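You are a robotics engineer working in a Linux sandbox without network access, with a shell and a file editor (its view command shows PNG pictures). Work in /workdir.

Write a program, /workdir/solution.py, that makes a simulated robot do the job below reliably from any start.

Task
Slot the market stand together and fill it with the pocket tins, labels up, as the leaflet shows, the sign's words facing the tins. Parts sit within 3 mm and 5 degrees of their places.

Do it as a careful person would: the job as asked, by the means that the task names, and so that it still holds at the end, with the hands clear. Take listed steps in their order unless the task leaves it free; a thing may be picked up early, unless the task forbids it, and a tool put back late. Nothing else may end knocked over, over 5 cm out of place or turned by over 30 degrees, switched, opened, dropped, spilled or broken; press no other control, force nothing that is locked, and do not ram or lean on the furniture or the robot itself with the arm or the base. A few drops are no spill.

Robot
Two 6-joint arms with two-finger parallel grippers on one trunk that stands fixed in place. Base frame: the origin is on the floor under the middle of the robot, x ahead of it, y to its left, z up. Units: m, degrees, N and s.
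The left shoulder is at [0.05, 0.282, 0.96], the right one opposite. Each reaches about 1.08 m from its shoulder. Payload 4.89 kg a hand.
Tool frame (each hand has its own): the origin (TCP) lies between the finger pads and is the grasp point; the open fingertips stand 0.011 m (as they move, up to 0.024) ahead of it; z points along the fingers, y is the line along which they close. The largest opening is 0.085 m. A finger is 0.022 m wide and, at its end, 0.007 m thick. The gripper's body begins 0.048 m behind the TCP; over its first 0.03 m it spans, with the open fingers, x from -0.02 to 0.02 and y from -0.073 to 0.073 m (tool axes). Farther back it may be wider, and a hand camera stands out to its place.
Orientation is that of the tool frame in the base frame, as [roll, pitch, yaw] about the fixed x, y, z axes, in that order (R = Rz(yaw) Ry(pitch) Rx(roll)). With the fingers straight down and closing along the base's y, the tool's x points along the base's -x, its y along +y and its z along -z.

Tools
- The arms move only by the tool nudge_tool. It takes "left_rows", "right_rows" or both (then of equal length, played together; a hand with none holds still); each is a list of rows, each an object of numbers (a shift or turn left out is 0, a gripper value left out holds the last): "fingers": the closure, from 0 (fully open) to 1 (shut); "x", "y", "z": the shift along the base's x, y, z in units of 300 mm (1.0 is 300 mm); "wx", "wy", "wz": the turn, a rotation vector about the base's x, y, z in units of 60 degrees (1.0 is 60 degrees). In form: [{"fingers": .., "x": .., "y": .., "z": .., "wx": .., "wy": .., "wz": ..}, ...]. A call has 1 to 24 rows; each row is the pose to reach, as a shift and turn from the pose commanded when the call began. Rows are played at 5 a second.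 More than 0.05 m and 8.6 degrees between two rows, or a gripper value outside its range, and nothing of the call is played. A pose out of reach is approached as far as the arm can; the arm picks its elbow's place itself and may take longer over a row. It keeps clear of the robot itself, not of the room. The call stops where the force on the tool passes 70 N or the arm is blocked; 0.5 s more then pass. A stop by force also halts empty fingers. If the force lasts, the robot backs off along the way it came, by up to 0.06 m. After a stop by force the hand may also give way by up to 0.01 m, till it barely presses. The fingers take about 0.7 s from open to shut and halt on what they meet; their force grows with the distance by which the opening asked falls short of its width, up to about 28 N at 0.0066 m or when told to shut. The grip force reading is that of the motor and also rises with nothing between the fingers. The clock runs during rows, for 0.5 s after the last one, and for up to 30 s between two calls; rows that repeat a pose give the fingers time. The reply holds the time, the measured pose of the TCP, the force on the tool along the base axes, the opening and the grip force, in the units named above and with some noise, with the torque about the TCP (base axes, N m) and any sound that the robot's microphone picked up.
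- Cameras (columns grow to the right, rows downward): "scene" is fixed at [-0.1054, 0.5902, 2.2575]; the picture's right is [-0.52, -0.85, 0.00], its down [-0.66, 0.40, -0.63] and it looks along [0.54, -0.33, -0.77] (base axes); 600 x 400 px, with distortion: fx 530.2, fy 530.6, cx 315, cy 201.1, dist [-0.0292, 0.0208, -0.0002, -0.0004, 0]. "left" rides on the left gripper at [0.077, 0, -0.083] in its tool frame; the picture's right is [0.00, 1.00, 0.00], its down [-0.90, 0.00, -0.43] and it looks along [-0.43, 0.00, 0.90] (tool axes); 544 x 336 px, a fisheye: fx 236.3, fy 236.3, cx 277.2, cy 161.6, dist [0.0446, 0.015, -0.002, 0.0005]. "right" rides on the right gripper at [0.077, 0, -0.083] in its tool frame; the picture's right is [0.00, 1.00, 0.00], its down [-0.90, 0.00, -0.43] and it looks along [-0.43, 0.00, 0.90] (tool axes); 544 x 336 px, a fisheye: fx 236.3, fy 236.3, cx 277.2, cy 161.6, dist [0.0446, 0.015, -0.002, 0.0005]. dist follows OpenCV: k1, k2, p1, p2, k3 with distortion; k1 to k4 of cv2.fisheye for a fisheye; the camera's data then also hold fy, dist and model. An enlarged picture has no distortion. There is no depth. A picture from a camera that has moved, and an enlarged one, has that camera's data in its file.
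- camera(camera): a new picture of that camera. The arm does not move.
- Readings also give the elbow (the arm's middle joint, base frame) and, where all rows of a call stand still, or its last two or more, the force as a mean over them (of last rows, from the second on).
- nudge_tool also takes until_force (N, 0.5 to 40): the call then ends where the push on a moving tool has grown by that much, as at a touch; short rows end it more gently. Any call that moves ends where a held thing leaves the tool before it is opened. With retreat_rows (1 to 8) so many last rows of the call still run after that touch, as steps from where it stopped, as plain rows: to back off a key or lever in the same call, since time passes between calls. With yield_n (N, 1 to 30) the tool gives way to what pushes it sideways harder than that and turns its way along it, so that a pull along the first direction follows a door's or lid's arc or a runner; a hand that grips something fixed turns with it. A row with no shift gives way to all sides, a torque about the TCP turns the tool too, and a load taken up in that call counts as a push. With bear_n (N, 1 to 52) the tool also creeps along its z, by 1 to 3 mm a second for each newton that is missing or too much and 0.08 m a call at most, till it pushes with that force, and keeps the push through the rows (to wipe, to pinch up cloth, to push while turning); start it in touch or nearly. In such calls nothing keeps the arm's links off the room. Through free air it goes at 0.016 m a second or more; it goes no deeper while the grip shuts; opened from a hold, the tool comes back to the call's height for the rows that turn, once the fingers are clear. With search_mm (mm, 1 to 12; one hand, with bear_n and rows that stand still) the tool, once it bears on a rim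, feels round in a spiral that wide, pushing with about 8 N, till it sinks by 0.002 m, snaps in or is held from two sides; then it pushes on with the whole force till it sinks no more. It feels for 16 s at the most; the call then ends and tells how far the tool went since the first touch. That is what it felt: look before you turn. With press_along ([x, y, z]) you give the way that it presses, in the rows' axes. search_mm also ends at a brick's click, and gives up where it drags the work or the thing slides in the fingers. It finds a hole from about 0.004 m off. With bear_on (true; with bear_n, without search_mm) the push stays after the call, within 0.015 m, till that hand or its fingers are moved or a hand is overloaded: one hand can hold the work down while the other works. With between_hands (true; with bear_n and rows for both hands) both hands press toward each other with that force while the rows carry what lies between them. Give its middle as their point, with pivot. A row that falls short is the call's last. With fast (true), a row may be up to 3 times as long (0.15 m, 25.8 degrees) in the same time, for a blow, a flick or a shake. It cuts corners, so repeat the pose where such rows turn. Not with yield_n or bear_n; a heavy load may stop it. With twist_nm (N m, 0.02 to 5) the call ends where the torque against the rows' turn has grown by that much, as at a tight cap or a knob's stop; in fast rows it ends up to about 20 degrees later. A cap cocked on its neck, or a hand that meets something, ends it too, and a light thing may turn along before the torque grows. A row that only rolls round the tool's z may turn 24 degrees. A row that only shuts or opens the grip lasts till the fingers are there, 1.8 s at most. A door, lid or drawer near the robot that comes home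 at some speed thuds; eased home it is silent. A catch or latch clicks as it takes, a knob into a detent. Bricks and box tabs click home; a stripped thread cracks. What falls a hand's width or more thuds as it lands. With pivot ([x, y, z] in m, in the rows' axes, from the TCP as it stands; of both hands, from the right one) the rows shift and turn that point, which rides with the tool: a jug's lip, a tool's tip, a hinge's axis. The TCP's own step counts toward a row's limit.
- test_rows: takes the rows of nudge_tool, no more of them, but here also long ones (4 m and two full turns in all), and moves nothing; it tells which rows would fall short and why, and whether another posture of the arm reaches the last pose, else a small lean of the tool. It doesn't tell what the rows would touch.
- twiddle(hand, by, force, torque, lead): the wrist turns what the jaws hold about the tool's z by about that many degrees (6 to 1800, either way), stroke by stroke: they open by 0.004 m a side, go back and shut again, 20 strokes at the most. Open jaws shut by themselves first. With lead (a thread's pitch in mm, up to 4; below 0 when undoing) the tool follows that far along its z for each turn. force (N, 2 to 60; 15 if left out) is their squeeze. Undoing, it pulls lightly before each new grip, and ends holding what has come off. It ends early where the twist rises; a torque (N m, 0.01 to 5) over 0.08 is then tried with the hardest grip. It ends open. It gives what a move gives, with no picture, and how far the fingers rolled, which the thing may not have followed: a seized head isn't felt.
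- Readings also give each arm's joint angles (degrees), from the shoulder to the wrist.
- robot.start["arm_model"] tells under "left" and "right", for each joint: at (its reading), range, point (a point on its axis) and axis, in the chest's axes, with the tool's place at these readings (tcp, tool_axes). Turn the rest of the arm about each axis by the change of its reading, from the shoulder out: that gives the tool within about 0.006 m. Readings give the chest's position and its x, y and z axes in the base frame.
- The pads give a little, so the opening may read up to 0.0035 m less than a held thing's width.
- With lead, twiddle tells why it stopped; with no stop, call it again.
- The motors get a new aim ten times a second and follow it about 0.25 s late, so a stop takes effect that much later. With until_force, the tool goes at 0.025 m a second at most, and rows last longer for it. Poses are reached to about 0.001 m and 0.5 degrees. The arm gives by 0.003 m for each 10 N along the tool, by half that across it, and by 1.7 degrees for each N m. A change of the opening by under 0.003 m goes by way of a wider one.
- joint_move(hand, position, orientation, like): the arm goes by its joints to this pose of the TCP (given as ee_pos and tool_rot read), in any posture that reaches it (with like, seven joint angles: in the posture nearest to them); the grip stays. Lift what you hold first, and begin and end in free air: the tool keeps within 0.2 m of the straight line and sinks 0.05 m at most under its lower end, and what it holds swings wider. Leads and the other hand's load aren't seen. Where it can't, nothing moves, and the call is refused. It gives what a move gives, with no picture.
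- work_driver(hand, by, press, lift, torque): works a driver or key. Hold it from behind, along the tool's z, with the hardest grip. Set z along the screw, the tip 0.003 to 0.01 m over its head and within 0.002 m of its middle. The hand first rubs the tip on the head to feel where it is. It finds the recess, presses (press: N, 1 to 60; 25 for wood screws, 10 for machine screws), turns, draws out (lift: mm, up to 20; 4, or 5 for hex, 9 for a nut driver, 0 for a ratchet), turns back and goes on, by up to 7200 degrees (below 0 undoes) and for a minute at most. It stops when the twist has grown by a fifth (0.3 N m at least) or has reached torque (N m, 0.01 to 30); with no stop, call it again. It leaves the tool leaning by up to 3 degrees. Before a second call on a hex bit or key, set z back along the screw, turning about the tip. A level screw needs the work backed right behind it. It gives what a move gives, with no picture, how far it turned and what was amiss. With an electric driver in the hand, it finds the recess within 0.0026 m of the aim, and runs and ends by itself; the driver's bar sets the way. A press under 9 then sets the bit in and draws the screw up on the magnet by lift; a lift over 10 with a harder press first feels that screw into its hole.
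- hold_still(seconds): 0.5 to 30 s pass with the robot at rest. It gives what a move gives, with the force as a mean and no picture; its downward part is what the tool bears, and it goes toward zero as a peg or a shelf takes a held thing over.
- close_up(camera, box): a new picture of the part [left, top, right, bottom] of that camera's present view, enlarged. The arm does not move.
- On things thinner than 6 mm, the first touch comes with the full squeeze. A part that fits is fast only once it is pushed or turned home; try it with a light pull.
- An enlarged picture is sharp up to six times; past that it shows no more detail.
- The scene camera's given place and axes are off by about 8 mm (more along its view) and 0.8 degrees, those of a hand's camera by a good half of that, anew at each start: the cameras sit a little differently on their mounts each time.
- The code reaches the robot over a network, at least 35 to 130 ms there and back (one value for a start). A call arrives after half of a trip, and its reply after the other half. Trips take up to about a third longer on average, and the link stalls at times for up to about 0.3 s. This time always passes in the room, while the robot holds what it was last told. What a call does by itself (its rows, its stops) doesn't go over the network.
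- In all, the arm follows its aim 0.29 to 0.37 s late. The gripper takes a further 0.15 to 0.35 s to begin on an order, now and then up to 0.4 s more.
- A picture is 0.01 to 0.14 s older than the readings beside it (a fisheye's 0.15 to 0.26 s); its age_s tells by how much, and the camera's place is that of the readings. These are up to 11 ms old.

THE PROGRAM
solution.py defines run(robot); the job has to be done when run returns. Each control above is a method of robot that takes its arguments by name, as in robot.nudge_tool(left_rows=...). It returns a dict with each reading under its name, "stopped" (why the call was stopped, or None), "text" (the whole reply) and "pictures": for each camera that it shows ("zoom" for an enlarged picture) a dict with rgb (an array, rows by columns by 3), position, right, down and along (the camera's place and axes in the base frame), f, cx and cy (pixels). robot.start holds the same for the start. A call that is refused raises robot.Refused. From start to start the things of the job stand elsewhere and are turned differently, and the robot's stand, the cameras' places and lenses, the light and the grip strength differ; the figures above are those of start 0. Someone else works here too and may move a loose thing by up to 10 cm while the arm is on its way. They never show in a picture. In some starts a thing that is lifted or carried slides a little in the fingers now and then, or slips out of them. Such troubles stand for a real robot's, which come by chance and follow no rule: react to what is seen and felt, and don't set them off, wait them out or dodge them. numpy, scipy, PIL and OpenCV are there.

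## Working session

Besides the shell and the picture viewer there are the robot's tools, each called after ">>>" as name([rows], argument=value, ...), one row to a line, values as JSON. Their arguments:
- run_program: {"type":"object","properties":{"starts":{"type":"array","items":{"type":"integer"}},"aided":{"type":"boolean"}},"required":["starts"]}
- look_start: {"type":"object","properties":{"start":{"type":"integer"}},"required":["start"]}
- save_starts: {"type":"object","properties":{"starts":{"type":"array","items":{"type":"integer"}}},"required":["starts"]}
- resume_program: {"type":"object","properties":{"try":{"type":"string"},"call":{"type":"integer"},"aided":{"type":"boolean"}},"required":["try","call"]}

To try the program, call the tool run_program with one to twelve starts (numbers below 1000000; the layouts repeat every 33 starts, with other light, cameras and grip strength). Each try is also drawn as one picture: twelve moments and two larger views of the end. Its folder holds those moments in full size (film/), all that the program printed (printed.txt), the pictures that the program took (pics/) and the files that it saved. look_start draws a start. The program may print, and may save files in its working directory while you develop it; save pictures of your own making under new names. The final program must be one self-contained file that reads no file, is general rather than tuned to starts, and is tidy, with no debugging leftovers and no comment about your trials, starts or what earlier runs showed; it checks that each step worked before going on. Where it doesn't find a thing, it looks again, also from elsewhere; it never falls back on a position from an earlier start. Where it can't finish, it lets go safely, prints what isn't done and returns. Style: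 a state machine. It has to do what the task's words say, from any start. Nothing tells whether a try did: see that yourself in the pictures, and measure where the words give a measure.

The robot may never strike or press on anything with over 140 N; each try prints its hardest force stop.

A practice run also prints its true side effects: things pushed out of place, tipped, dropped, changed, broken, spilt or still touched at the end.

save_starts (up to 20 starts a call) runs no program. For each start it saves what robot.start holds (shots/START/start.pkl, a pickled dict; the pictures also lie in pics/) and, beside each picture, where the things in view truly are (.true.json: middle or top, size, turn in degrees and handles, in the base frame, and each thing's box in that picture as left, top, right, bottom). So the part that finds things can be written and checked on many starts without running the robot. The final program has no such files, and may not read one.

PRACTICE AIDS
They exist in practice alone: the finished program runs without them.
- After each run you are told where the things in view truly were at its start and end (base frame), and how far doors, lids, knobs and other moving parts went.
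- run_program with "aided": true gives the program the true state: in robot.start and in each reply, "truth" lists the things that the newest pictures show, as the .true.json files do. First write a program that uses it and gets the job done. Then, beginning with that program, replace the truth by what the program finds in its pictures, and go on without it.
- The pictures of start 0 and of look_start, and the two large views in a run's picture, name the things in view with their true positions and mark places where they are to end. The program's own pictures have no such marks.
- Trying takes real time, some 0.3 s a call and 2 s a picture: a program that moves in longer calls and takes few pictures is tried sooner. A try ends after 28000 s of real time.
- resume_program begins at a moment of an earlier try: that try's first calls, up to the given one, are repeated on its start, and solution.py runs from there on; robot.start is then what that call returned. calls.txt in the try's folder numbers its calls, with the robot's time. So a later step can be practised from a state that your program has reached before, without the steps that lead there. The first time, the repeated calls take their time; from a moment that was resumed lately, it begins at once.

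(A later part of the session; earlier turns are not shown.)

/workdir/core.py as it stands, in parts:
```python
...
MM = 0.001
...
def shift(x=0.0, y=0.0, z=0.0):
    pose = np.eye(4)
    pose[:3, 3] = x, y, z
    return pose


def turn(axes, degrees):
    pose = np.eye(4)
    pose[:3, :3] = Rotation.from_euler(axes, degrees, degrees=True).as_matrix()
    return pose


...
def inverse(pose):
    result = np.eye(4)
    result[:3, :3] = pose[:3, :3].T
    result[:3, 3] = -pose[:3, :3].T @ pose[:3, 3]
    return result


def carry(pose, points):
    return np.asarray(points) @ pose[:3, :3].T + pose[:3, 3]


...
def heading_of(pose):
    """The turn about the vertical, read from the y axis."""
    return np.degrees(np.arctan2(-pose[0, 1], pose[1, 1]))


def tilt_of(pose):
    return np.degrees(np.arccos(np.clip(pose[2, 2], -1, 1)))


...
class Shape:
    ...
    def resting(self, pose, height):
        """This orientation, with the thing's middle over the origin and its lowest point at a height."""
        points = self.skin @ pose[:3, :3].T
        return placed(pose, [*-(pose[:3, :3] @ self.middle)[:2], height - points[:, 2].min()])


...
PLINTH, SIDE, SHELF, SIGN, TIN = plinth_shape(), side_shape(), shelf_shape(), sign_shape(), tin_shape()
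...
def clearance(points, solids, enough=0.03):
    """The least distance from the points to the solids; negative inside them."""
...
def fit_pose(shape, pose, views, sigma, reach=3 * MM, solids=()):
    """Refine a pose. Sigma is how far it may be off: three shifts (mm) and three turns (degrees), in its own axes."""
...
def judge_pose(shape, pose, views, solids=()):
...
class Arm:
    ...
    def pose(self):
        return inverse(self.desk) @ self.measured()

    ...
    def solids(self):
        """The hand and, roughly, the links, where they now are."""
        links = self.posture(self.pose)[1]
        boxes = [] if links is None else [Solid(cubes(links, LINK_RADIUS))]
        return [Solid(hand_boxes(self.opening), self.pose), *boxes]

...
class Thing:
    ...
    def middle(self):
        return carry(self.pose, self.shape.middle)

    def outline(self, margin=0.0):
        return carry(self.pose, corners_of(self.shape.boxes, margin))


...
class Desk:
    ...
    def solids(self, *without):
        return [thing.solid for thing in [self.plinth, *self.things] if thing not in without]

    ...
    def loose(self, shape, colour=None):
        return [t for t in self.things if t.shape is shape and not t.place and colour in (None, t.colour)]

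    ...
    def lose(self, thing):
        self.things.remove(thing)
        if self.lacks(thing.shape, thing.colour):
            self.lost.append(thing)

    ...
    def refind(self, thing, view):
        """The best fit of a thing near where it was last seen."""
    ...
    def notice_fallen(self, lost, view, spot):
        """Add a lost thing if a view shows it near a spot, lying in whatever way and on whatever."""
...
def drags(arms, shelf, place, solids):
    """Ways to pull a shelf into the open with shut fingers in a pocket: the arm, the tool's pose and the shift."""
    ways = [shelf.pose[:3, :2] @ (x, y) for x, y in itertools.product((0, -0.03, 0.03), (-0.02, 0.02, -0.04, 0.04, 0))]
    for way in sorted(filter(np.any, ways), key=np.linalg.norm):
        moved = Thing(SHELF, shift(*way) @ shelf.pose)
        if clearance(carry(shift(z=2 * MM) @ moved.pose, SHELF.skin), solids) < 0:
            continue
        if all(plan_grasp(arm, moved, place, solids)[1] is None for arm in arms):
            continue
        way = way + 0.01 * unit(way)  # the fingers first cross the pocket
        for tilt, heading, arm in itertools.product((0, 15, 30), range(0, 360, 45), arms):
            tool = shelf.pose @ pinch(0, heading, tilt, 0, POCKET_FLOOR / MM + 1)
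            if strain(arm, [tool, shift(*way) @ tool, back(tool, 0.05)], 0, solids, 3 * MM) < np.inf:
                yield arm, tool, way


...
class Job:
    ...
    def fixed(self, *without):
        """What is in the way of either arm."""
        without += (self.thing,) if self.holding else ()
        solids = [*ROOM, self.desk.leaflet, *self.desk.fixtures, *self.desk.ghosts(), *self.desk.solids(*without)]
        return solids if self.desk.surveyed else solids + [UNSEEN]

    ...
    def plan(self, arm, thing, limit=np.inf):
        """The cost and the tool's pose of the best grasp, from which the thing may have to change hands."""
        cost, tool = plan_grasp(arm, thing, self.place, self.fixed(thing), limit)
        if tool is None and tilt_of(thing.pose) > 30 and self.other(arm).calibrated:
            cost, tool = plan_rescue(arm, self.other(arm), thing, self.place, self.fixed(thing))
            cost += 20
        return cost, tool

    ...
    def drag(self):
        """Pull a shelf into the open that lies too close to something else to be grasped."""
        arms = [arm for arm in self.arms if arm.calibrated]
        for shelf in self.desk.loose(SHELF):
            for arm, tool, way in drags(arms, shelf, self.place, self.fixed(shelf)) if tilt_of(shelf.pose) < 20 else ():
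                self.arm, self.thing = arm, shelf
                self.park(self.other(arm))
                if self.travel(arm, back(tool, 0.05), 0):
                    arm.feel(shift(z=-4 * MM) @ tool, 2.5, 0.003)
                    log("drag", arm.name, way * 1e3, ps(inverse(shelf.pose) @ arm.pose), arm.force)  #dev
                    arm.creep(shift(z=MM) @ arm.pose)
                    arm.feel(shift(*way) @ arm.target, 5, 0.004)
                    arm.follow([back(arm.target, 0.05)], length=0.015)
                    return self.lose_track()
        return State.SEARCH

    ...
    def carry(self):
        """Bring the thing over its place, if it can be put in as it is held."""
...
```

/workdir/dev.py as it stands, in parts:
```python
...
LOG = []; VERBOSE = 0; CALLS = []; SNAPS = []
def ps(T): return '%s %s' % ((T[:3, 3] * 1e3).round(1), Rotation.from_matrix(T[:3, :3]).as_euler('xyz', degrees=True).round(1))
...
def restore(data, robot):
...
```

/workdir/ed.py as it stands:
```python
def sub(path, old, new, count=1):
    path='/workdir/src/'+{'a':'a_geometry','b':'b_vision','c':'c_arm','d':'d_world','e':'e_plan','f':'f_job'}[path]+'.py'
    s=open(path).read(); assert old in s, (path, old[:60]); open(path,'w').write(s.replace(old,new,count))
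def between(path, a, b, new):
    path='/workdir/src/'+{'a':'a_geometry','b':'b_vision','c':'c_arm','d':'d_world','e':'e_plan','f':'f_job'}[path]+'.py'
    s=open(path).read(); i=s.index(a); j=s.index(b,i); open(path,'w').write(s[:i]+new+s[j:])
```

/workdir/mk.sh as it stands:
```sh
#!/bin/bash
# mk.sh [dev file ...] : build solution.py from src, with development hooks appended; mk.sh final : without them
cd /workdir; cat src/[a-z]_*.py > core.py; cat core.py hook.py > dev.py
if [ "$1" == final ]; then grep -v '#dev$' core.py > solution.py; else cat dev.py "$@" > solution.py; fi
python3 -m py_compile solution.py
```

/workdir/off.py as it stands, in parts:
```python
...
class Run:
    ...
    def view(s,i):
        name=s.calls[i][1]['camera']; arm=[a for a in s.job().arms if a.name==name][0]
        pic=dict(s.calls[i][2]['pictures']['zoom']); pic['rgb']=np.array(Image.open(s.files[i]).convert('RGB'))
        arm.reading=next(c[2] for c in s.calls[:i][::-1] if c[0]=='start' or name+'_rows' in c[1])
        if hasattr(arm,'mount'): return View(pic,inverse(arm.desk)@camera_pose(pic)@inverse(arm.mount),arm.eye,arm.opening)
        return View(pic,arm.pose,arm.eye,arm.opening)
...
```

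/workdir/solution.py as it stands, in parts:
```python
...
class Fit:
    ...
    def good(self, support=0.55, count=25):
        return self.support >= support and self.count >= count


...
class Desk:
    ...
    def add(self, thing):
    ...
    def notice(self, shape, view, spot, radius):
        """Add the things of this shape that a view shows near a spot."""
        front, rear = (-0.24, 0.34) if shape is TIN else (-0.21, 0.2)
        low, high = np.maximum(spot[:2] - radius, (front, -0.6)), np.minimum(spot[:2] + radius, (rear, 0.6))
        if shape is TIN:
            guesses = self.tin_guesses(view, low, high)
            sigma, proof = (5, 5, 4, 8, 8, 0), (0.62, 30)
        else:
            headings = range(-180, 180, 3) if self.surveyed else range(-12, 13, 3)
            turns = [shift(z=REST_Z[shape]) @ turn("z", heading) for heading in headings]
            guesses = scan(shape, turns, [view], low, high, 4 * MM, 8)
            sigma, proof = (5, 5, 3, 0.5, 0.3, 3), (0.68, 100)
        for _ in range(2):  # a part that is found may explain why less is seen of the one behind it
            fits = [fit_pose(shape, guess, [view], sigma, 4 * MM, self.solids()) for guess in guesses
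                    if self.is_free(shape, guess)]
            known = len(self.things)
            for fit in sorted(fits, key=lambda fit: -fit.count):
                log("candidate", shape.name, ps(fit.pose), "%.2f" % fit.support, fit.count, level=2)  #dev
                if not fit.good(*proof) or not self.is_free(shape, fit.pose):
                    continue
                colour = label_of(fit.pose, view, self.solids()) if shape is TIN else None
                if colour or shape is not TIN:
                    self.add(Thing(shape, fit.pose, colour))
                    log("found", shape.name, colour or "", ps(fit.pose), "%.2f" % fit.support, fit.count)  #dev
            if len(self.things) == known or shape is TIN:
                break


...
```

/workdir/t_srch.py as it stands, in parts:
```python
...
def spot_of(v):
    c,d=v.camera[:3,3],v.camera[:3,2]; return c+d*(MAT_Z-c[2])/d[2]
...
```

View /workdir/pics/m.png

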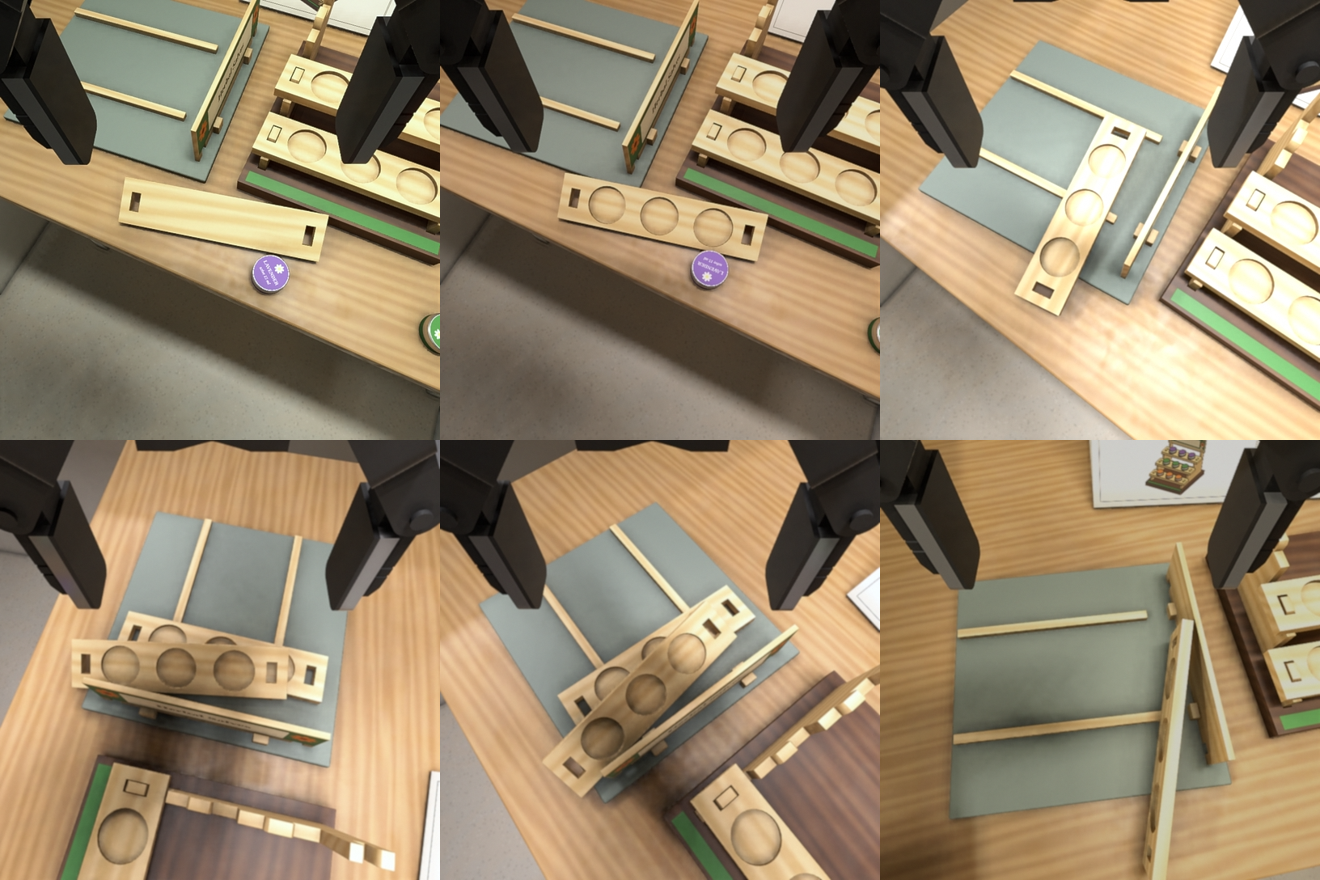

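```bash
cd /workdir && rm -rf src_043 && cp -r src src_043 && cat > _e.py <<'EOF'
from ed import *
between('e',"    ways = [shelf.pose[:3, :2] @ (x, y)","        if clearance(carry(shift(z=2 * MM) @ moved.pose","""    flat = shelf.pose
    if tilt_of(flat) > 15:  # it leans on something, and will lie flat once it is off that
        flat = shift(*shelf.middle[:2]) @ SHELF.resting(turn("z", heading_of(flat)), shelf.outline()[:, 2].min())
    ways = [flat[:3, :2] @ (x, y) for x, y in itertools.product((0, -0.03, 0.03), (-0.02, 0.02, -0.04, 0.04, 0))]
    for way in sorted(filter(np.any, ways), key=np.linalg.norm):
        moved = Thing(SHELF, shift(*way) @ flat)
""")
sub('f',"if tilt_of(shelf.pose) < 20 else ():","if tilt_of(shelf.pose) < 35 else ():")
EOF
python3 _e.py && ./mk.sh && cat > _t.py <<'EOF'
from off import *
for name in ('043_start555','043_start552','043_start558'):
    r=Run(name)
    for s in [s for s in r.snaps if s[1]=='DRAG'][-4:]:
        job=restore(s[2],None); arms=[a for a in job.arms if a.calibrated]
        for shelf in job.desk.loose(SHELF):
            t=time.process_time(); solids=job.fixed(shelf)
            d=next(drags(arms,shelf,job.place,solids),None)
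            print(name,s[0],re.sub(' +',' ',ps(shelf.pose)),'low %.0f'%(1e3*shelf.outline()[:,2].min()),d and (d[0].name,(d[2]*1e3).round(),re.sub(' +',' ',ps(inverse(shelf.pose)@d[1]))),'%.0fs'%(time.process_time()-t))
    if '555' in name: print([ (t.middle*1e3).round() for t in job.desk.loose(TIN)])
EOF
python3 _t.py
```

```text
043_start555 151 [-167.3 111. -10.8] [ 23.4 -0.3 -77.3] low -22 None 0s
043_start555 153 [-166.2 111.2 -10.5] [ 25.3 -0.3 -77.4] low -22 None 0s
043_start555 155 [-166.5 111. -11.5] [ 25.7 -0.6 -77.3] low -24 None 0s
043_start555 157 [-167. 110.9 -10.6] [ 23.6 -0.4 -77.4] low -22 None 0s
[array([  72., -312.,   -3.]), array([  -8., -192.,   -3.]), array([-190., -281.,  -12.]), array([-153., -390.,  -13.]), array([-113., -208.,   -1.]), array([  73., -192.,   -2.]), array([  80., -252.,  -13.]), array([-182., -149.,  -13.]), array([-200.,   39.,  -12.])]
043_start552 168 [-82.8 218.9 -6.6] [ 0. -0.1 12.5] low -7 None 0s
043_start552 170 [-82.7 219.7 -9.6] [ 0.1 -0. 12.8] low -10 None 0s
043_start552 172 [-81. 218.6 -7.9] [ 0.1 0.1 -170.1] low -8 None 0s
043_start552 174 [-82.8 219.3 -3.6] [-0.1 -0.2 10.9] low -4 ('left', array([-6., 29., -0.]), '[-0. -0. 30.3] [180. 0. 180.]') 1s
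043_start558 121 [-20.9 245.9 -4.7] [ 0.1 -0. -1. ] low -5 None 3s
043_start558 121 [-61.5 220.8 7.1] [23.9 -4.5 7.9] low -12 None 0s
043_start558 123 [-61.7 221.6 6.6] [25.2 -4.8 7.7] low -14 None 0s
043_start558 125 [-61.7 221.6 6.6] [25.2 -4.8 7.7] low -14 None 0s
043_start558 125 [-21.9 246. -4.2] [ 0. -0. -1.9] low -4 None 2s
043_start558 127 [-62.1 221.5 6.3] [25.6 -4.9 7.7] low -15 None 0s
```

```bash
cd /workdir && cp src_043/*.py src/ && ./mk.sh && cat > _t.py <<'EOF'
from off import *
for name in ('043_start552','043_start558','043_start555'):
    r=Run(name)
    for s in [s for s in r.snaps if s[1]=='DRAG'][-4:]:
        job=restore(s[2],None); arms=[a for a in job.arms if a.calibrated]
        i=max(k for k in r.files if k<=s[0]); v=r.view(i)
        for shelf in job.desk.loose(SHELF):
            f0=judge_pose(SHELF,shelf.pose,[v],job.desk.solids(shelf)); f=job.desk.refind(shelf,v); old=shelf.pose
            f2=fit_pose(SHELF,old,[v],(15,15,15,12,12,12),10*MM,job.desk.solids(shelf))
            out=[]
            for g in (f,f2):
                shelf.pose=g.pose; out.append('%s %.2f %d -> %s'%(ps(g.pose),g.support,g.count,[round(job.plan(a,shelf)[0],1) for a in arms]))
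            print(re.sub(' +',' ','%s %d %.2f %d | %s'%(name[-3:],s[0],f0.support,f0.count,' | '.join(out)))); shelf.pose=old
EOF
python3 _t.py
```

```text
552 168 0.71 139 | [-81.2 218.8 -3.9] [-1. -6.3 12. ] 0.93 204 -> [inf, inf] | [-81.2 218.8 -4. ] [-1.2 -6.4 12. ] 0.93 204 -> [inf, inf]
552 170 0.75 200 | [-82.4 220.6 -12.3] [ 4. -1.1 12.4] 0.75 199 -> [inf, inf] | [-82.4 220.7 -12.5] [ 4.4 -1.2 12.4] 0.75 198 -> [inf, inf]
552 172 0.69 172 | [-81.8 219.4 -4.5] [ 1. 6.2 -168.1] 0.91 225 -> [inf, inf] | [-81.8 219.4 -4.5] [ 1. 6.4 -168. ] 0.91 225 -> [inf, inf]
552 174 0.73 194 | [-82. 218.8 -4.4] [-3.8 -6.1 11.9] 0.94 234 -> [inf, inf] | [-82. 218.8 -4.5] [-4.2 -6.2 11.9] 0.94 233 -> [inf, inf]
558 121 0.79 85 | [-20.9 245.5 -4.5] [ 0.1 -0.2 -1.9] 0.95 103 -> [inf] | [-20.7 246.2 -5.4] [ 0.1 -0.6 -2.2] 0.96 104 -> [inf]
558 121 0.79 160 | [-61.5 220.8 7.1] [23.9 -4.5 7.9] 0.79 160 -> [inf] | [-61.5 220.8 7.1] [23.9 -4.5 7.9] 0.78 159 -> [inf]
558 123 0.79 183 | [-61.7 221.6 6.6] [25.6 -4.8 7.7] 0.79 183 -> [inf] | [-61.7 221.6 6.6] [25.6 -4.8 7.7] 0.78 181 -> [inf]
558 125 0.82 204 | [-62.2 221.8 6.4] [25.3 -4.7 7.9] 0.81 202 -> [inf] | [-62.2 221.8 6.4] [25.3 -4.7 7.9] 0.81 202 -> [inf]
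558 125 0.90 140 | [-21.9 246. -4.3] [ 0.1 -0.1 -1.9] 0.90 140 -> [inf] | [-21.8 246. -4.4] [ 0.1 -0.1 -1.9] 0.90 140 -> [inf]
558 127 0.80 195 | [-62.1 221.6 6.4] [25.8 -4.9 7.7] 0.79 194 -> [inf] | [-62.1 221.6 6.3] [25.8 -4.9 7.7] 0.79 193 -> [inf]
555 151 1.00 245 | [-167.3 111. -10.8] [ 23.5 -0.3 -77.3] 1.00 245 -> [inf, inf] | [-167.2 111. -10.8] [ 23.5 -0.3 -77.3] 1.00 245 -> [inf, inf]
555 153 1.00 245 | [-166.2 111.2 -10.4] [ 25.3 -0.3 -77.4] 0.99 244 -> [inf, inf] | [-166.2 111.2 -10.4] [ 25.3 -0.3 -77.4] 0.99 244 -> [inf, inf]
555 155 0.97 256 | [-166.5 111. -11.5] [ 25.7 -0.6 -77.3] 0.97 256 -> [inf, inf] | [-166.5 111.1 -11.4] [ 25.7 -0.6 -77.3] 0.97 256 -> [inf, inf]
555 157 1.00 245 | [-167. 110.9 -10.6] [ 23.6 -0.4 -77.4] 1.00 245 -> [inf, inf] | [-167. 110.9 -10.6] [ 23.5 -0.4 -77.4] 1.00 245 -> [inf, inf]
```

```bash
cd /workdir && cat > _t.py <<'EOF'
from off import *
r=Run('043_start552')
for s in [s for s in r.snaps if s[1]=='DRAG'][-4:]:
    job=restore(s[2],None); arms=[a for a in job.arms if a.calibrated]
    i=max(k for k in r.files if k<=s[0]); v=r.view(i)
    for shelf in job.desk.loose(SHELF):
        shelf.pose=job.desk.refind(shelf,v).pose
        d=next(drags(arms,shelf,job.place,job.fixed(shelf)),None)
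        print(s[0],re.sub(' +',' ',ps(shelf.pose)),d and (d[0].name,(d[2]*1e3).round()), 'own clearance %.1f'%(1e3*clearance(carry(shift(z=2*MM)@shelf.pose,SHELF.skin),job.fixed(shelf))))
EOF
python3 _t.py
```

```text
168 [-81.2 218.8 -3.9] [-1. -6.3 12. ] ('left', array([-6., 29., -1.])) own clearance 1.8
170 [-82.4 220.6 -12.3] [ 4. -1.1 12.4] None own clearance -3.9
172 [-81.8 219.4 -4.5] [ 1. 6.2 -168.1] ('left', array([-6., 29., -1.])) own clearance 1.3
174 [-82. 218.8 -4.4] [-3.8 -6.1 11.9] ('left', array([-39.,  -8.,  -4.])) own clearance 0.4
```

```bash
cd /workdir && cat > _e.py <<'EOF'
from ed import *
sub('d',"""                    self.add(Thing(shape, fit.pose, colour))
""","""                    thing = Thing(shape, fit.pose, colour)
                    self.add(thing)
                    if shape is SHELF and thing.astray and not fit.good(0.8):  # it may not lie level
                        thing.pose = self.refind(thing, view).pose
""")
EOF
python3 _e.py && ./mk.sh && python3 t_srch.py m1 043_start552:162:2 043_start551:93:1 && ./mk.sh final && diff final_041.py solution.py; echo; grep -nE 'log\(|[^a-z_]ps\(|#dev|open\(|pickle|truth' solution.py; awk 'length>120{print FILENAME": "FNR}' solution.py; python3 -m pyflakes solution.py 2>&1 | head; wc -l solution.py; sed -n 1,26p solution.py
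```

```text
043_start552 168 lost [-98. 120. 134.] spot [-99. 121.] 2s found shelf [-82.8 218.9 -6.5] [ 0. -0.1 12.5] 0.72 141
043_start552 170 lost [-98. 120. 134.] spot [-83. 220.] 2s found shelf [-82.7 219.6 -8.3] [ 0.1 -0.1 12.8] 0.74 195
043_start551 99 lost [-106.   93.  120.] spot [-105.   93.] 18s found fallen shelf [-88. 160.3 49.3] [ -0.1 -0.7 -61.5] 0.94 232
888c888
< FALLEN_ROLLS = {SIDE: range(-90, 91, 30), SIGN: range(-90, 91, 30), SHELF: (0, 180, -25, 25), TIN: range(0, 181, 45)}
---
> FALLEN_ROLLS = {SIDE: range(-90, 91, 30), SIGN: range(-90, 91, 30), SHELF: (0, -30, 30, 180), TIN: range(0, 181, 45)}
1147c1147
<                 headings = np.degrees(np.arctan2(y, x)) + np.arange(-60, 61, 4)
---
>                 headings = np.degrees(np.arctan2(y, x)) + np.arange(-88, 89, 4)
1150a1151,1161
>     def explains(self, shape, pose, view):
>         """Whether what looks like a thing at this pose is, in this view, one that is known."""
>         eye = view.camera[:3, 3]
>         sight = unit(carry(pose, shape.middle) - eye)
>         alike = [thing.middle for thing in self.things
>                  if thing.shape is shape and (shape.round or abs(thing.pose[:3, 0] @ pose[:3, 0]) > 0.98)]
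>         if shape.round and tilt_of(pose) > 60:  # an empty pocket looks like a tin's bottom
>             shelves = [thing for thing in self.things if thing.shape is SHELF]
>             alike += [carry(shelf.pose, (x, 0, POCKET_FLOOR)) for shelf in shelves for x in POCKETS]
>         return any(np.linalg.norm(np.cross(middle - eye, sight)) < 0.016 for middle in alike)
> 
1154c1165
<         pushed = () if shape.round else self.loose(TIN)  # a falling part may have knocked them aside
---
>         pushed = [thing for thing in self.things if not (thing.place or shape.round)]  # a falling part may move them
1158,1166c1169,1171
<             eye = view.camera[:3, 3]
<             sight = unit(carry(pose, shape.middle) - eye)
<             rounds = [thing.middle for thing in self.things if thing.shape.round]
<             if tilt_of(pose) > 60:  # an empty pocket looks like a tin's bottom
<                 shelves = [thing for thing in self.things if thing.shape is SHELF]
<                 rounds += [carry(shelf.pose, (x, 0, POCKET_FLOOR)) for shelf in shelves for x in POCKETS]
<             twin = any(np.linalg.norm(np.cross(middle - eye, sight)) < 0.016 for middle in rounds)
<             sunk = carry(pose, shape.skin)[:, 2].min() < DESK_Z - 0.012
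<             return not sunk and not (twin and shape.round) and self.is_free(shape, pose, *pushed)
---
>             x, _, z = carry(pose, shape.skin).T
>             sunk = ((z < DESK_Z - 0.012) & (shape.round | (x > -0.2))).any()  # a part may dip over the desk's edge
>             return not sunk and not self.explains(shape, pose, view) and self.is_free(shape, pose, *pushed)
1175c1180
<             return fit.good(0.7, 90)
---
>             return fit.good(0.72, 135)
1217c1222,1225
<                     self.add(Thing(shape, fit.pose, colour))
---
>                     thing = Thing(shape, fit.pose, colour)
>                     self.add(thing)
>                     if shape is SHELF and thing.astray and not fit.good(0.8):  # it may not lie level
>                         thing.pose = self.refind(thing, view).pose

562:        light = np.log((r + g + b) / np.median(r + g + b))
python3.13: No module named pyflakes
2164 solution.py
"""Slot the market stand together and fill it with the pocket tins.

The job follows the leaflet: two sides, three shelves, the calendula, comfrey
and lavender tins from the lowest shelf up, and last the sign.

Things are found by fitting their edges to enlarged pictures of the hand
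cameras. Poses are 4 x 4 matrices in the desk frame: its origin is the middle
of the plinth's top, x points to the back of the stand, y to the left, z up.
"""
import contextlib
import enum
import functools
import itertools

import cv2
import numpy as np
from scipy.ndimage import median_filter
from scipy.optimize import least_squares
from scipy.spatial.transform import Rotation

MM = 0.001
UP = np.array([0.0, 0.0, 1.0])
FULL_OPENING = 0.085
SPARE_REACH = 4 * MM

# The kit's dimensions.
```

```bash
cd /workdir && cp solution.py final_044.py && grep -H "found fallen \(sign\|side\)" runs/0[234]*/log.txt | sed -e 's#runs/##; s#/log.txt:1|# #; s/  */ /g' | cut -c1-130 | tail -30
```

```text
030_start201 65 153s found fallen side [ 2.5 -145.8 -16.8] [-52.1 -0. 0.2] 0.80 319
030_start202 63 148s found fallen side [ 2.7 -411.3 7.5] [-90.6 0.5 2.2] 0.82 285
030_start202 327 769s found fallen sign [-101.4 126.6 34.2] [-86.7 -19.8 -99.5] 0.80 201
030_start202 333 812s found fallen sign [-102.2 124.9 35.3] [-86.7 -18.7 -99.1] 0.79 209
030_start202 339 851s found fallen sign [-100.5 124.4 32.9] [-88.7 -14.7 -98.1] 0.92 213
030_start204 248 565s found fallen sign [-105. 142.6 27.5] [ -80.6 -19.7 -108.3] 0.86 222
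033_start319 41 99s found fallen side [ 6.8 -365.7 8.8] [-87.4 2.2 -6.4] 0.82 295
037_start502 45 107s found fallen side [ -4.8 -365.3 -12.9] [ 5.7 -0.1 0.1] 0.84 216
037_start505 333 737s found fallen sign [ 94.3 3.5 117.3] [ -0.3 0.1 -89.8] 0.95 193
037_start508 65 154s found fallen side [ 14.7 -198.2 6. ] [-90. 0.4 -8. ] 0.83 253
039_start521 71 154s found fallen side [ 6.2 -93.5 5.2] [85.6 0.4 -0.3] 0.84 297
```

```bash
cd /workdir && ./mk.sh && cat > _t.py <<'EOF'
from t_srch import *
if sys.argv[1]=='pos':
    for name,i in (('030_start201',65),('030_start202',63),('030_start202',327),('030_start204',248),('033_start319',41),('037_start502',45),('037_start505',333),('037_start508',65),('039_start521',71)):
        try:
            r=Run(name); s=[s for s in r.snaps if s[1]=='SEARCH' and s[0]<i][-1]; job=restore(s[2],None); D=job.desk
            if not D.lost:
                for t in D.loose(job.place.shape): D.lose(t)
            lost=D.lost[-1]; v=r.view(i); del LOG[:]; t=time.process_time(); D.notice_fallen(lost,v,spot_of(v))
            print(name,i,'%.0fs'%(time.process_time()-t),re.sub(' +',' ',next((l for _,l in LOG if 'found' in l),'MISSED')),flush=True)
        except Exception as e: print(name,i,'cannot replay',repr(e)[:80])
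else:  # nothing has fallen in these views: any find is a false one
    for name in ('040_start539','040_start541','040_start543'):
        r=Run(name); ins=[s for s in r.snaps if s[1]=='INSPECT']
        for s in (ins[0],ins[2]):
            i=min(k for k in r.files if k>s[0]); v=r.view(i)
            for shape in (SIGN,SIDE,SHELF):
                D=restore(s[2],None).desk; spot=spot_of(v); lost=Thing(shape,shift(*spot[:2],0.1)); del LOG[:]
                D.notice_fallen(lost,v,spot)
                print(name,i,shape.name,re.sub(' +',' ',next((l for _,l in LOG if 'found' in l),'none; best '+next((l for _,l in LOG),'')[-9:])),flush=True)
EOF
(python3 _t.py pos > _a.txt 2>&1 & python3 _t.py neg > _b.txt 2>&1; wait); cat _a.txt _b.txt
```

```text
030_start201 65 cannot replay AttributeError("'Desk' object has no attribute 'leaflet'")
030_start202 63 cannot replay AttributeError("'Desk' object has no attribute 'leaflet'")
030_start202 327 cannot replay AttributeError("'Desk' object has no attribute 'leaflet'")
030_start204 248 cannot replay AttributeError("'Desk' object has no attribute 'leaflet'")
033_start319 41 cannot replay AttributeError("'Desk' object has no attribute 'leaflet'")
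037_start502 45 20s -1 0s found fallen side [ -4.7 -365.3 -12.9] [ 5.7 -0.2 0.1] 0.85 217
037_start505 333 66s -1 0s found fallen sign [ 94.3 3.5 117.3] [ -0.3 0.1 -89.8] 0.95 193
037_start508 65 19s -1 0s found fallen side [ 14.5 -198.2 6.7] [-90.1 0.6 -8. ] 0.82 249
039_start521 71 18s -1 0s found fallen side [ 6.2 -93.5 5.2] [85.6 0.4 -0.3] 0.84 297
040_start539 35 sign none; best ] 0.75 77
040_start539 35 side none; best 0.58 203
040_start539 35 shelf none; best ] 0.61 63
040_start539 82 sign -1 0s found fallen sign [ -3.4 355.2 -7.4] [-78. -0.3 0.8] 0.78 144
040_start539 82 side none; best 0.58 183
040_start539 82 shelf none; best 0.38 100
040_start541 34 sign none; best ] 0.65 72
040_start541 34 side none; best 0.58 160
040_start541 34 shelf none; best ] 0.55 60
040_start541 80 sign -1 0s found fallen sign [-34.6 359.7 -8. ] [-77.7 0.2 5.4] 0.81 147
040_start541 80 side none; best 0.64 158
040_start541 80 shelf none; best 0.61 100
040_start543 35 sign none; best 0.50 123
040_start543 35 side none; best 0.58 135
040_start543 35 shelf none; best ] 0.62 79
040_start543 84 sign none; best 0.88 114
040_start543 84 side none; best 0.62 145
040_start543 84 shelf none; best ] 0.49 78
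```

```bash
cd /workdir && cat > _e.py <<'EOF'
from ed import *
sub('d',"""        pushed = [thing for thing in self.things if not (thing.place or shape.round)]  # a falling part may move them
""","""        pushed = [] if shape.round else self.loose(TIN)  # a falling part may have knocked them aside
        pushed += self.loose(SHELF) + self.loose(SIGN) if shape is SHELF else []
""")
EOF
python3 _e.py && ./mk.sh && sed -i "s/D=job.desk$/D=job.desk; D.leaflet=getattr(D,'leaflet',BEHIND_PLINTH)/" _t.py && (python3 _t.py pos > _a.txt 2>&1 & (python3 _t.py neg; python3 t_srch.py m2 042_start552:90:1 042_start553:91:1) > _b.txt 2>&1; wait); cat _a.txt; grep -c none _b.txt; grep -v none _b.txt
```

```text
030_start201 65 21s -1 0s found fallen side [ 2.5 -145.8 -16.8] [-52.1 -0. 0.2] 0.79 318
030_start202 63 20s -1 0s found fallen side [ 2.7 -411.3 7.5] [-90.6 0.5 2.2] 0.82 285
030_start202 327 47s -1 0s found fallen sign [-101.3 126.5 34.1] [-86.6 -19.8 -99.5] 0.81 203
030_start204 248 50s -1 0s found fallen sign [-105. 142.6 27.5] [ -80.6 -19.7 -108.3] 0.87 224
033_start319 41 20s -1 0s found fallen side [ 6.7 -365.6 8.9] [-87.4 2.2 -6.4] 0.82 295
037_start502 45 18s -1 0s found fallen side [ -4.7 -365.3 -12.9] [ 5.7 -0.2 0.1] 0.85 217
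037_start505 333 48s -1 0s found fallen sign [ 94.3 3.5 117.3] [ -0.3 0.1 -89.8] 0.95 193
037_start508 65 20s -1 0s found fallen side [ 14.5 -198.2 6.7] [-90.1 0.6 -8. ] 0.82 249
039_start521 71 21s -1 0s found fallen side [ 6.2 -93.5 5.2] [85.6 0.4 -0.3] 0.84 297
18
042_start552 93 lost [-113.   89.  120.] spot [-114.   89.] 19s found fallen shelf [-99.7 204.2 30.9] [-13.6 -19.4 -47.3] 0.84 201
042_start553 94 lost [-168.  193.   92.] spot [-169.  193.] 17s found fallen shelf [-173.3 209.8 3.6] [-33.9 -9.1 2.3] 0.91 223
```

```bash
cd /workdir && ./mk.sh final && cp solution.py final_044.py && rm -rf src_044 && cp -r src src_044 && grep -nE '[^.]log\(|[^a-z_]ps\(|#dev|open\(|pickle|truth' solution.py; awk 'length>120{print FILENAME": "FNR}' solution.py; md5sum solution.py; ls runs | sed 's/.*start//' | sort -un | tail -13 | tr '\n' ' '; python3 -c "print([s%33 for s in (1500,2731,4119,6654,8802,15007,26338,51190,83461,170925,355072,764540)])"
```

```text
b3e2400e0979ce6d9f3e3f429505dca8  solution.py
561 1061 2417 3904 5288 7773 12046 20931 48210 77345 130577 402118 918263 [15, 25, 27, 21, 24, 25, 4, 7, 4, 18, 25, 29]
```

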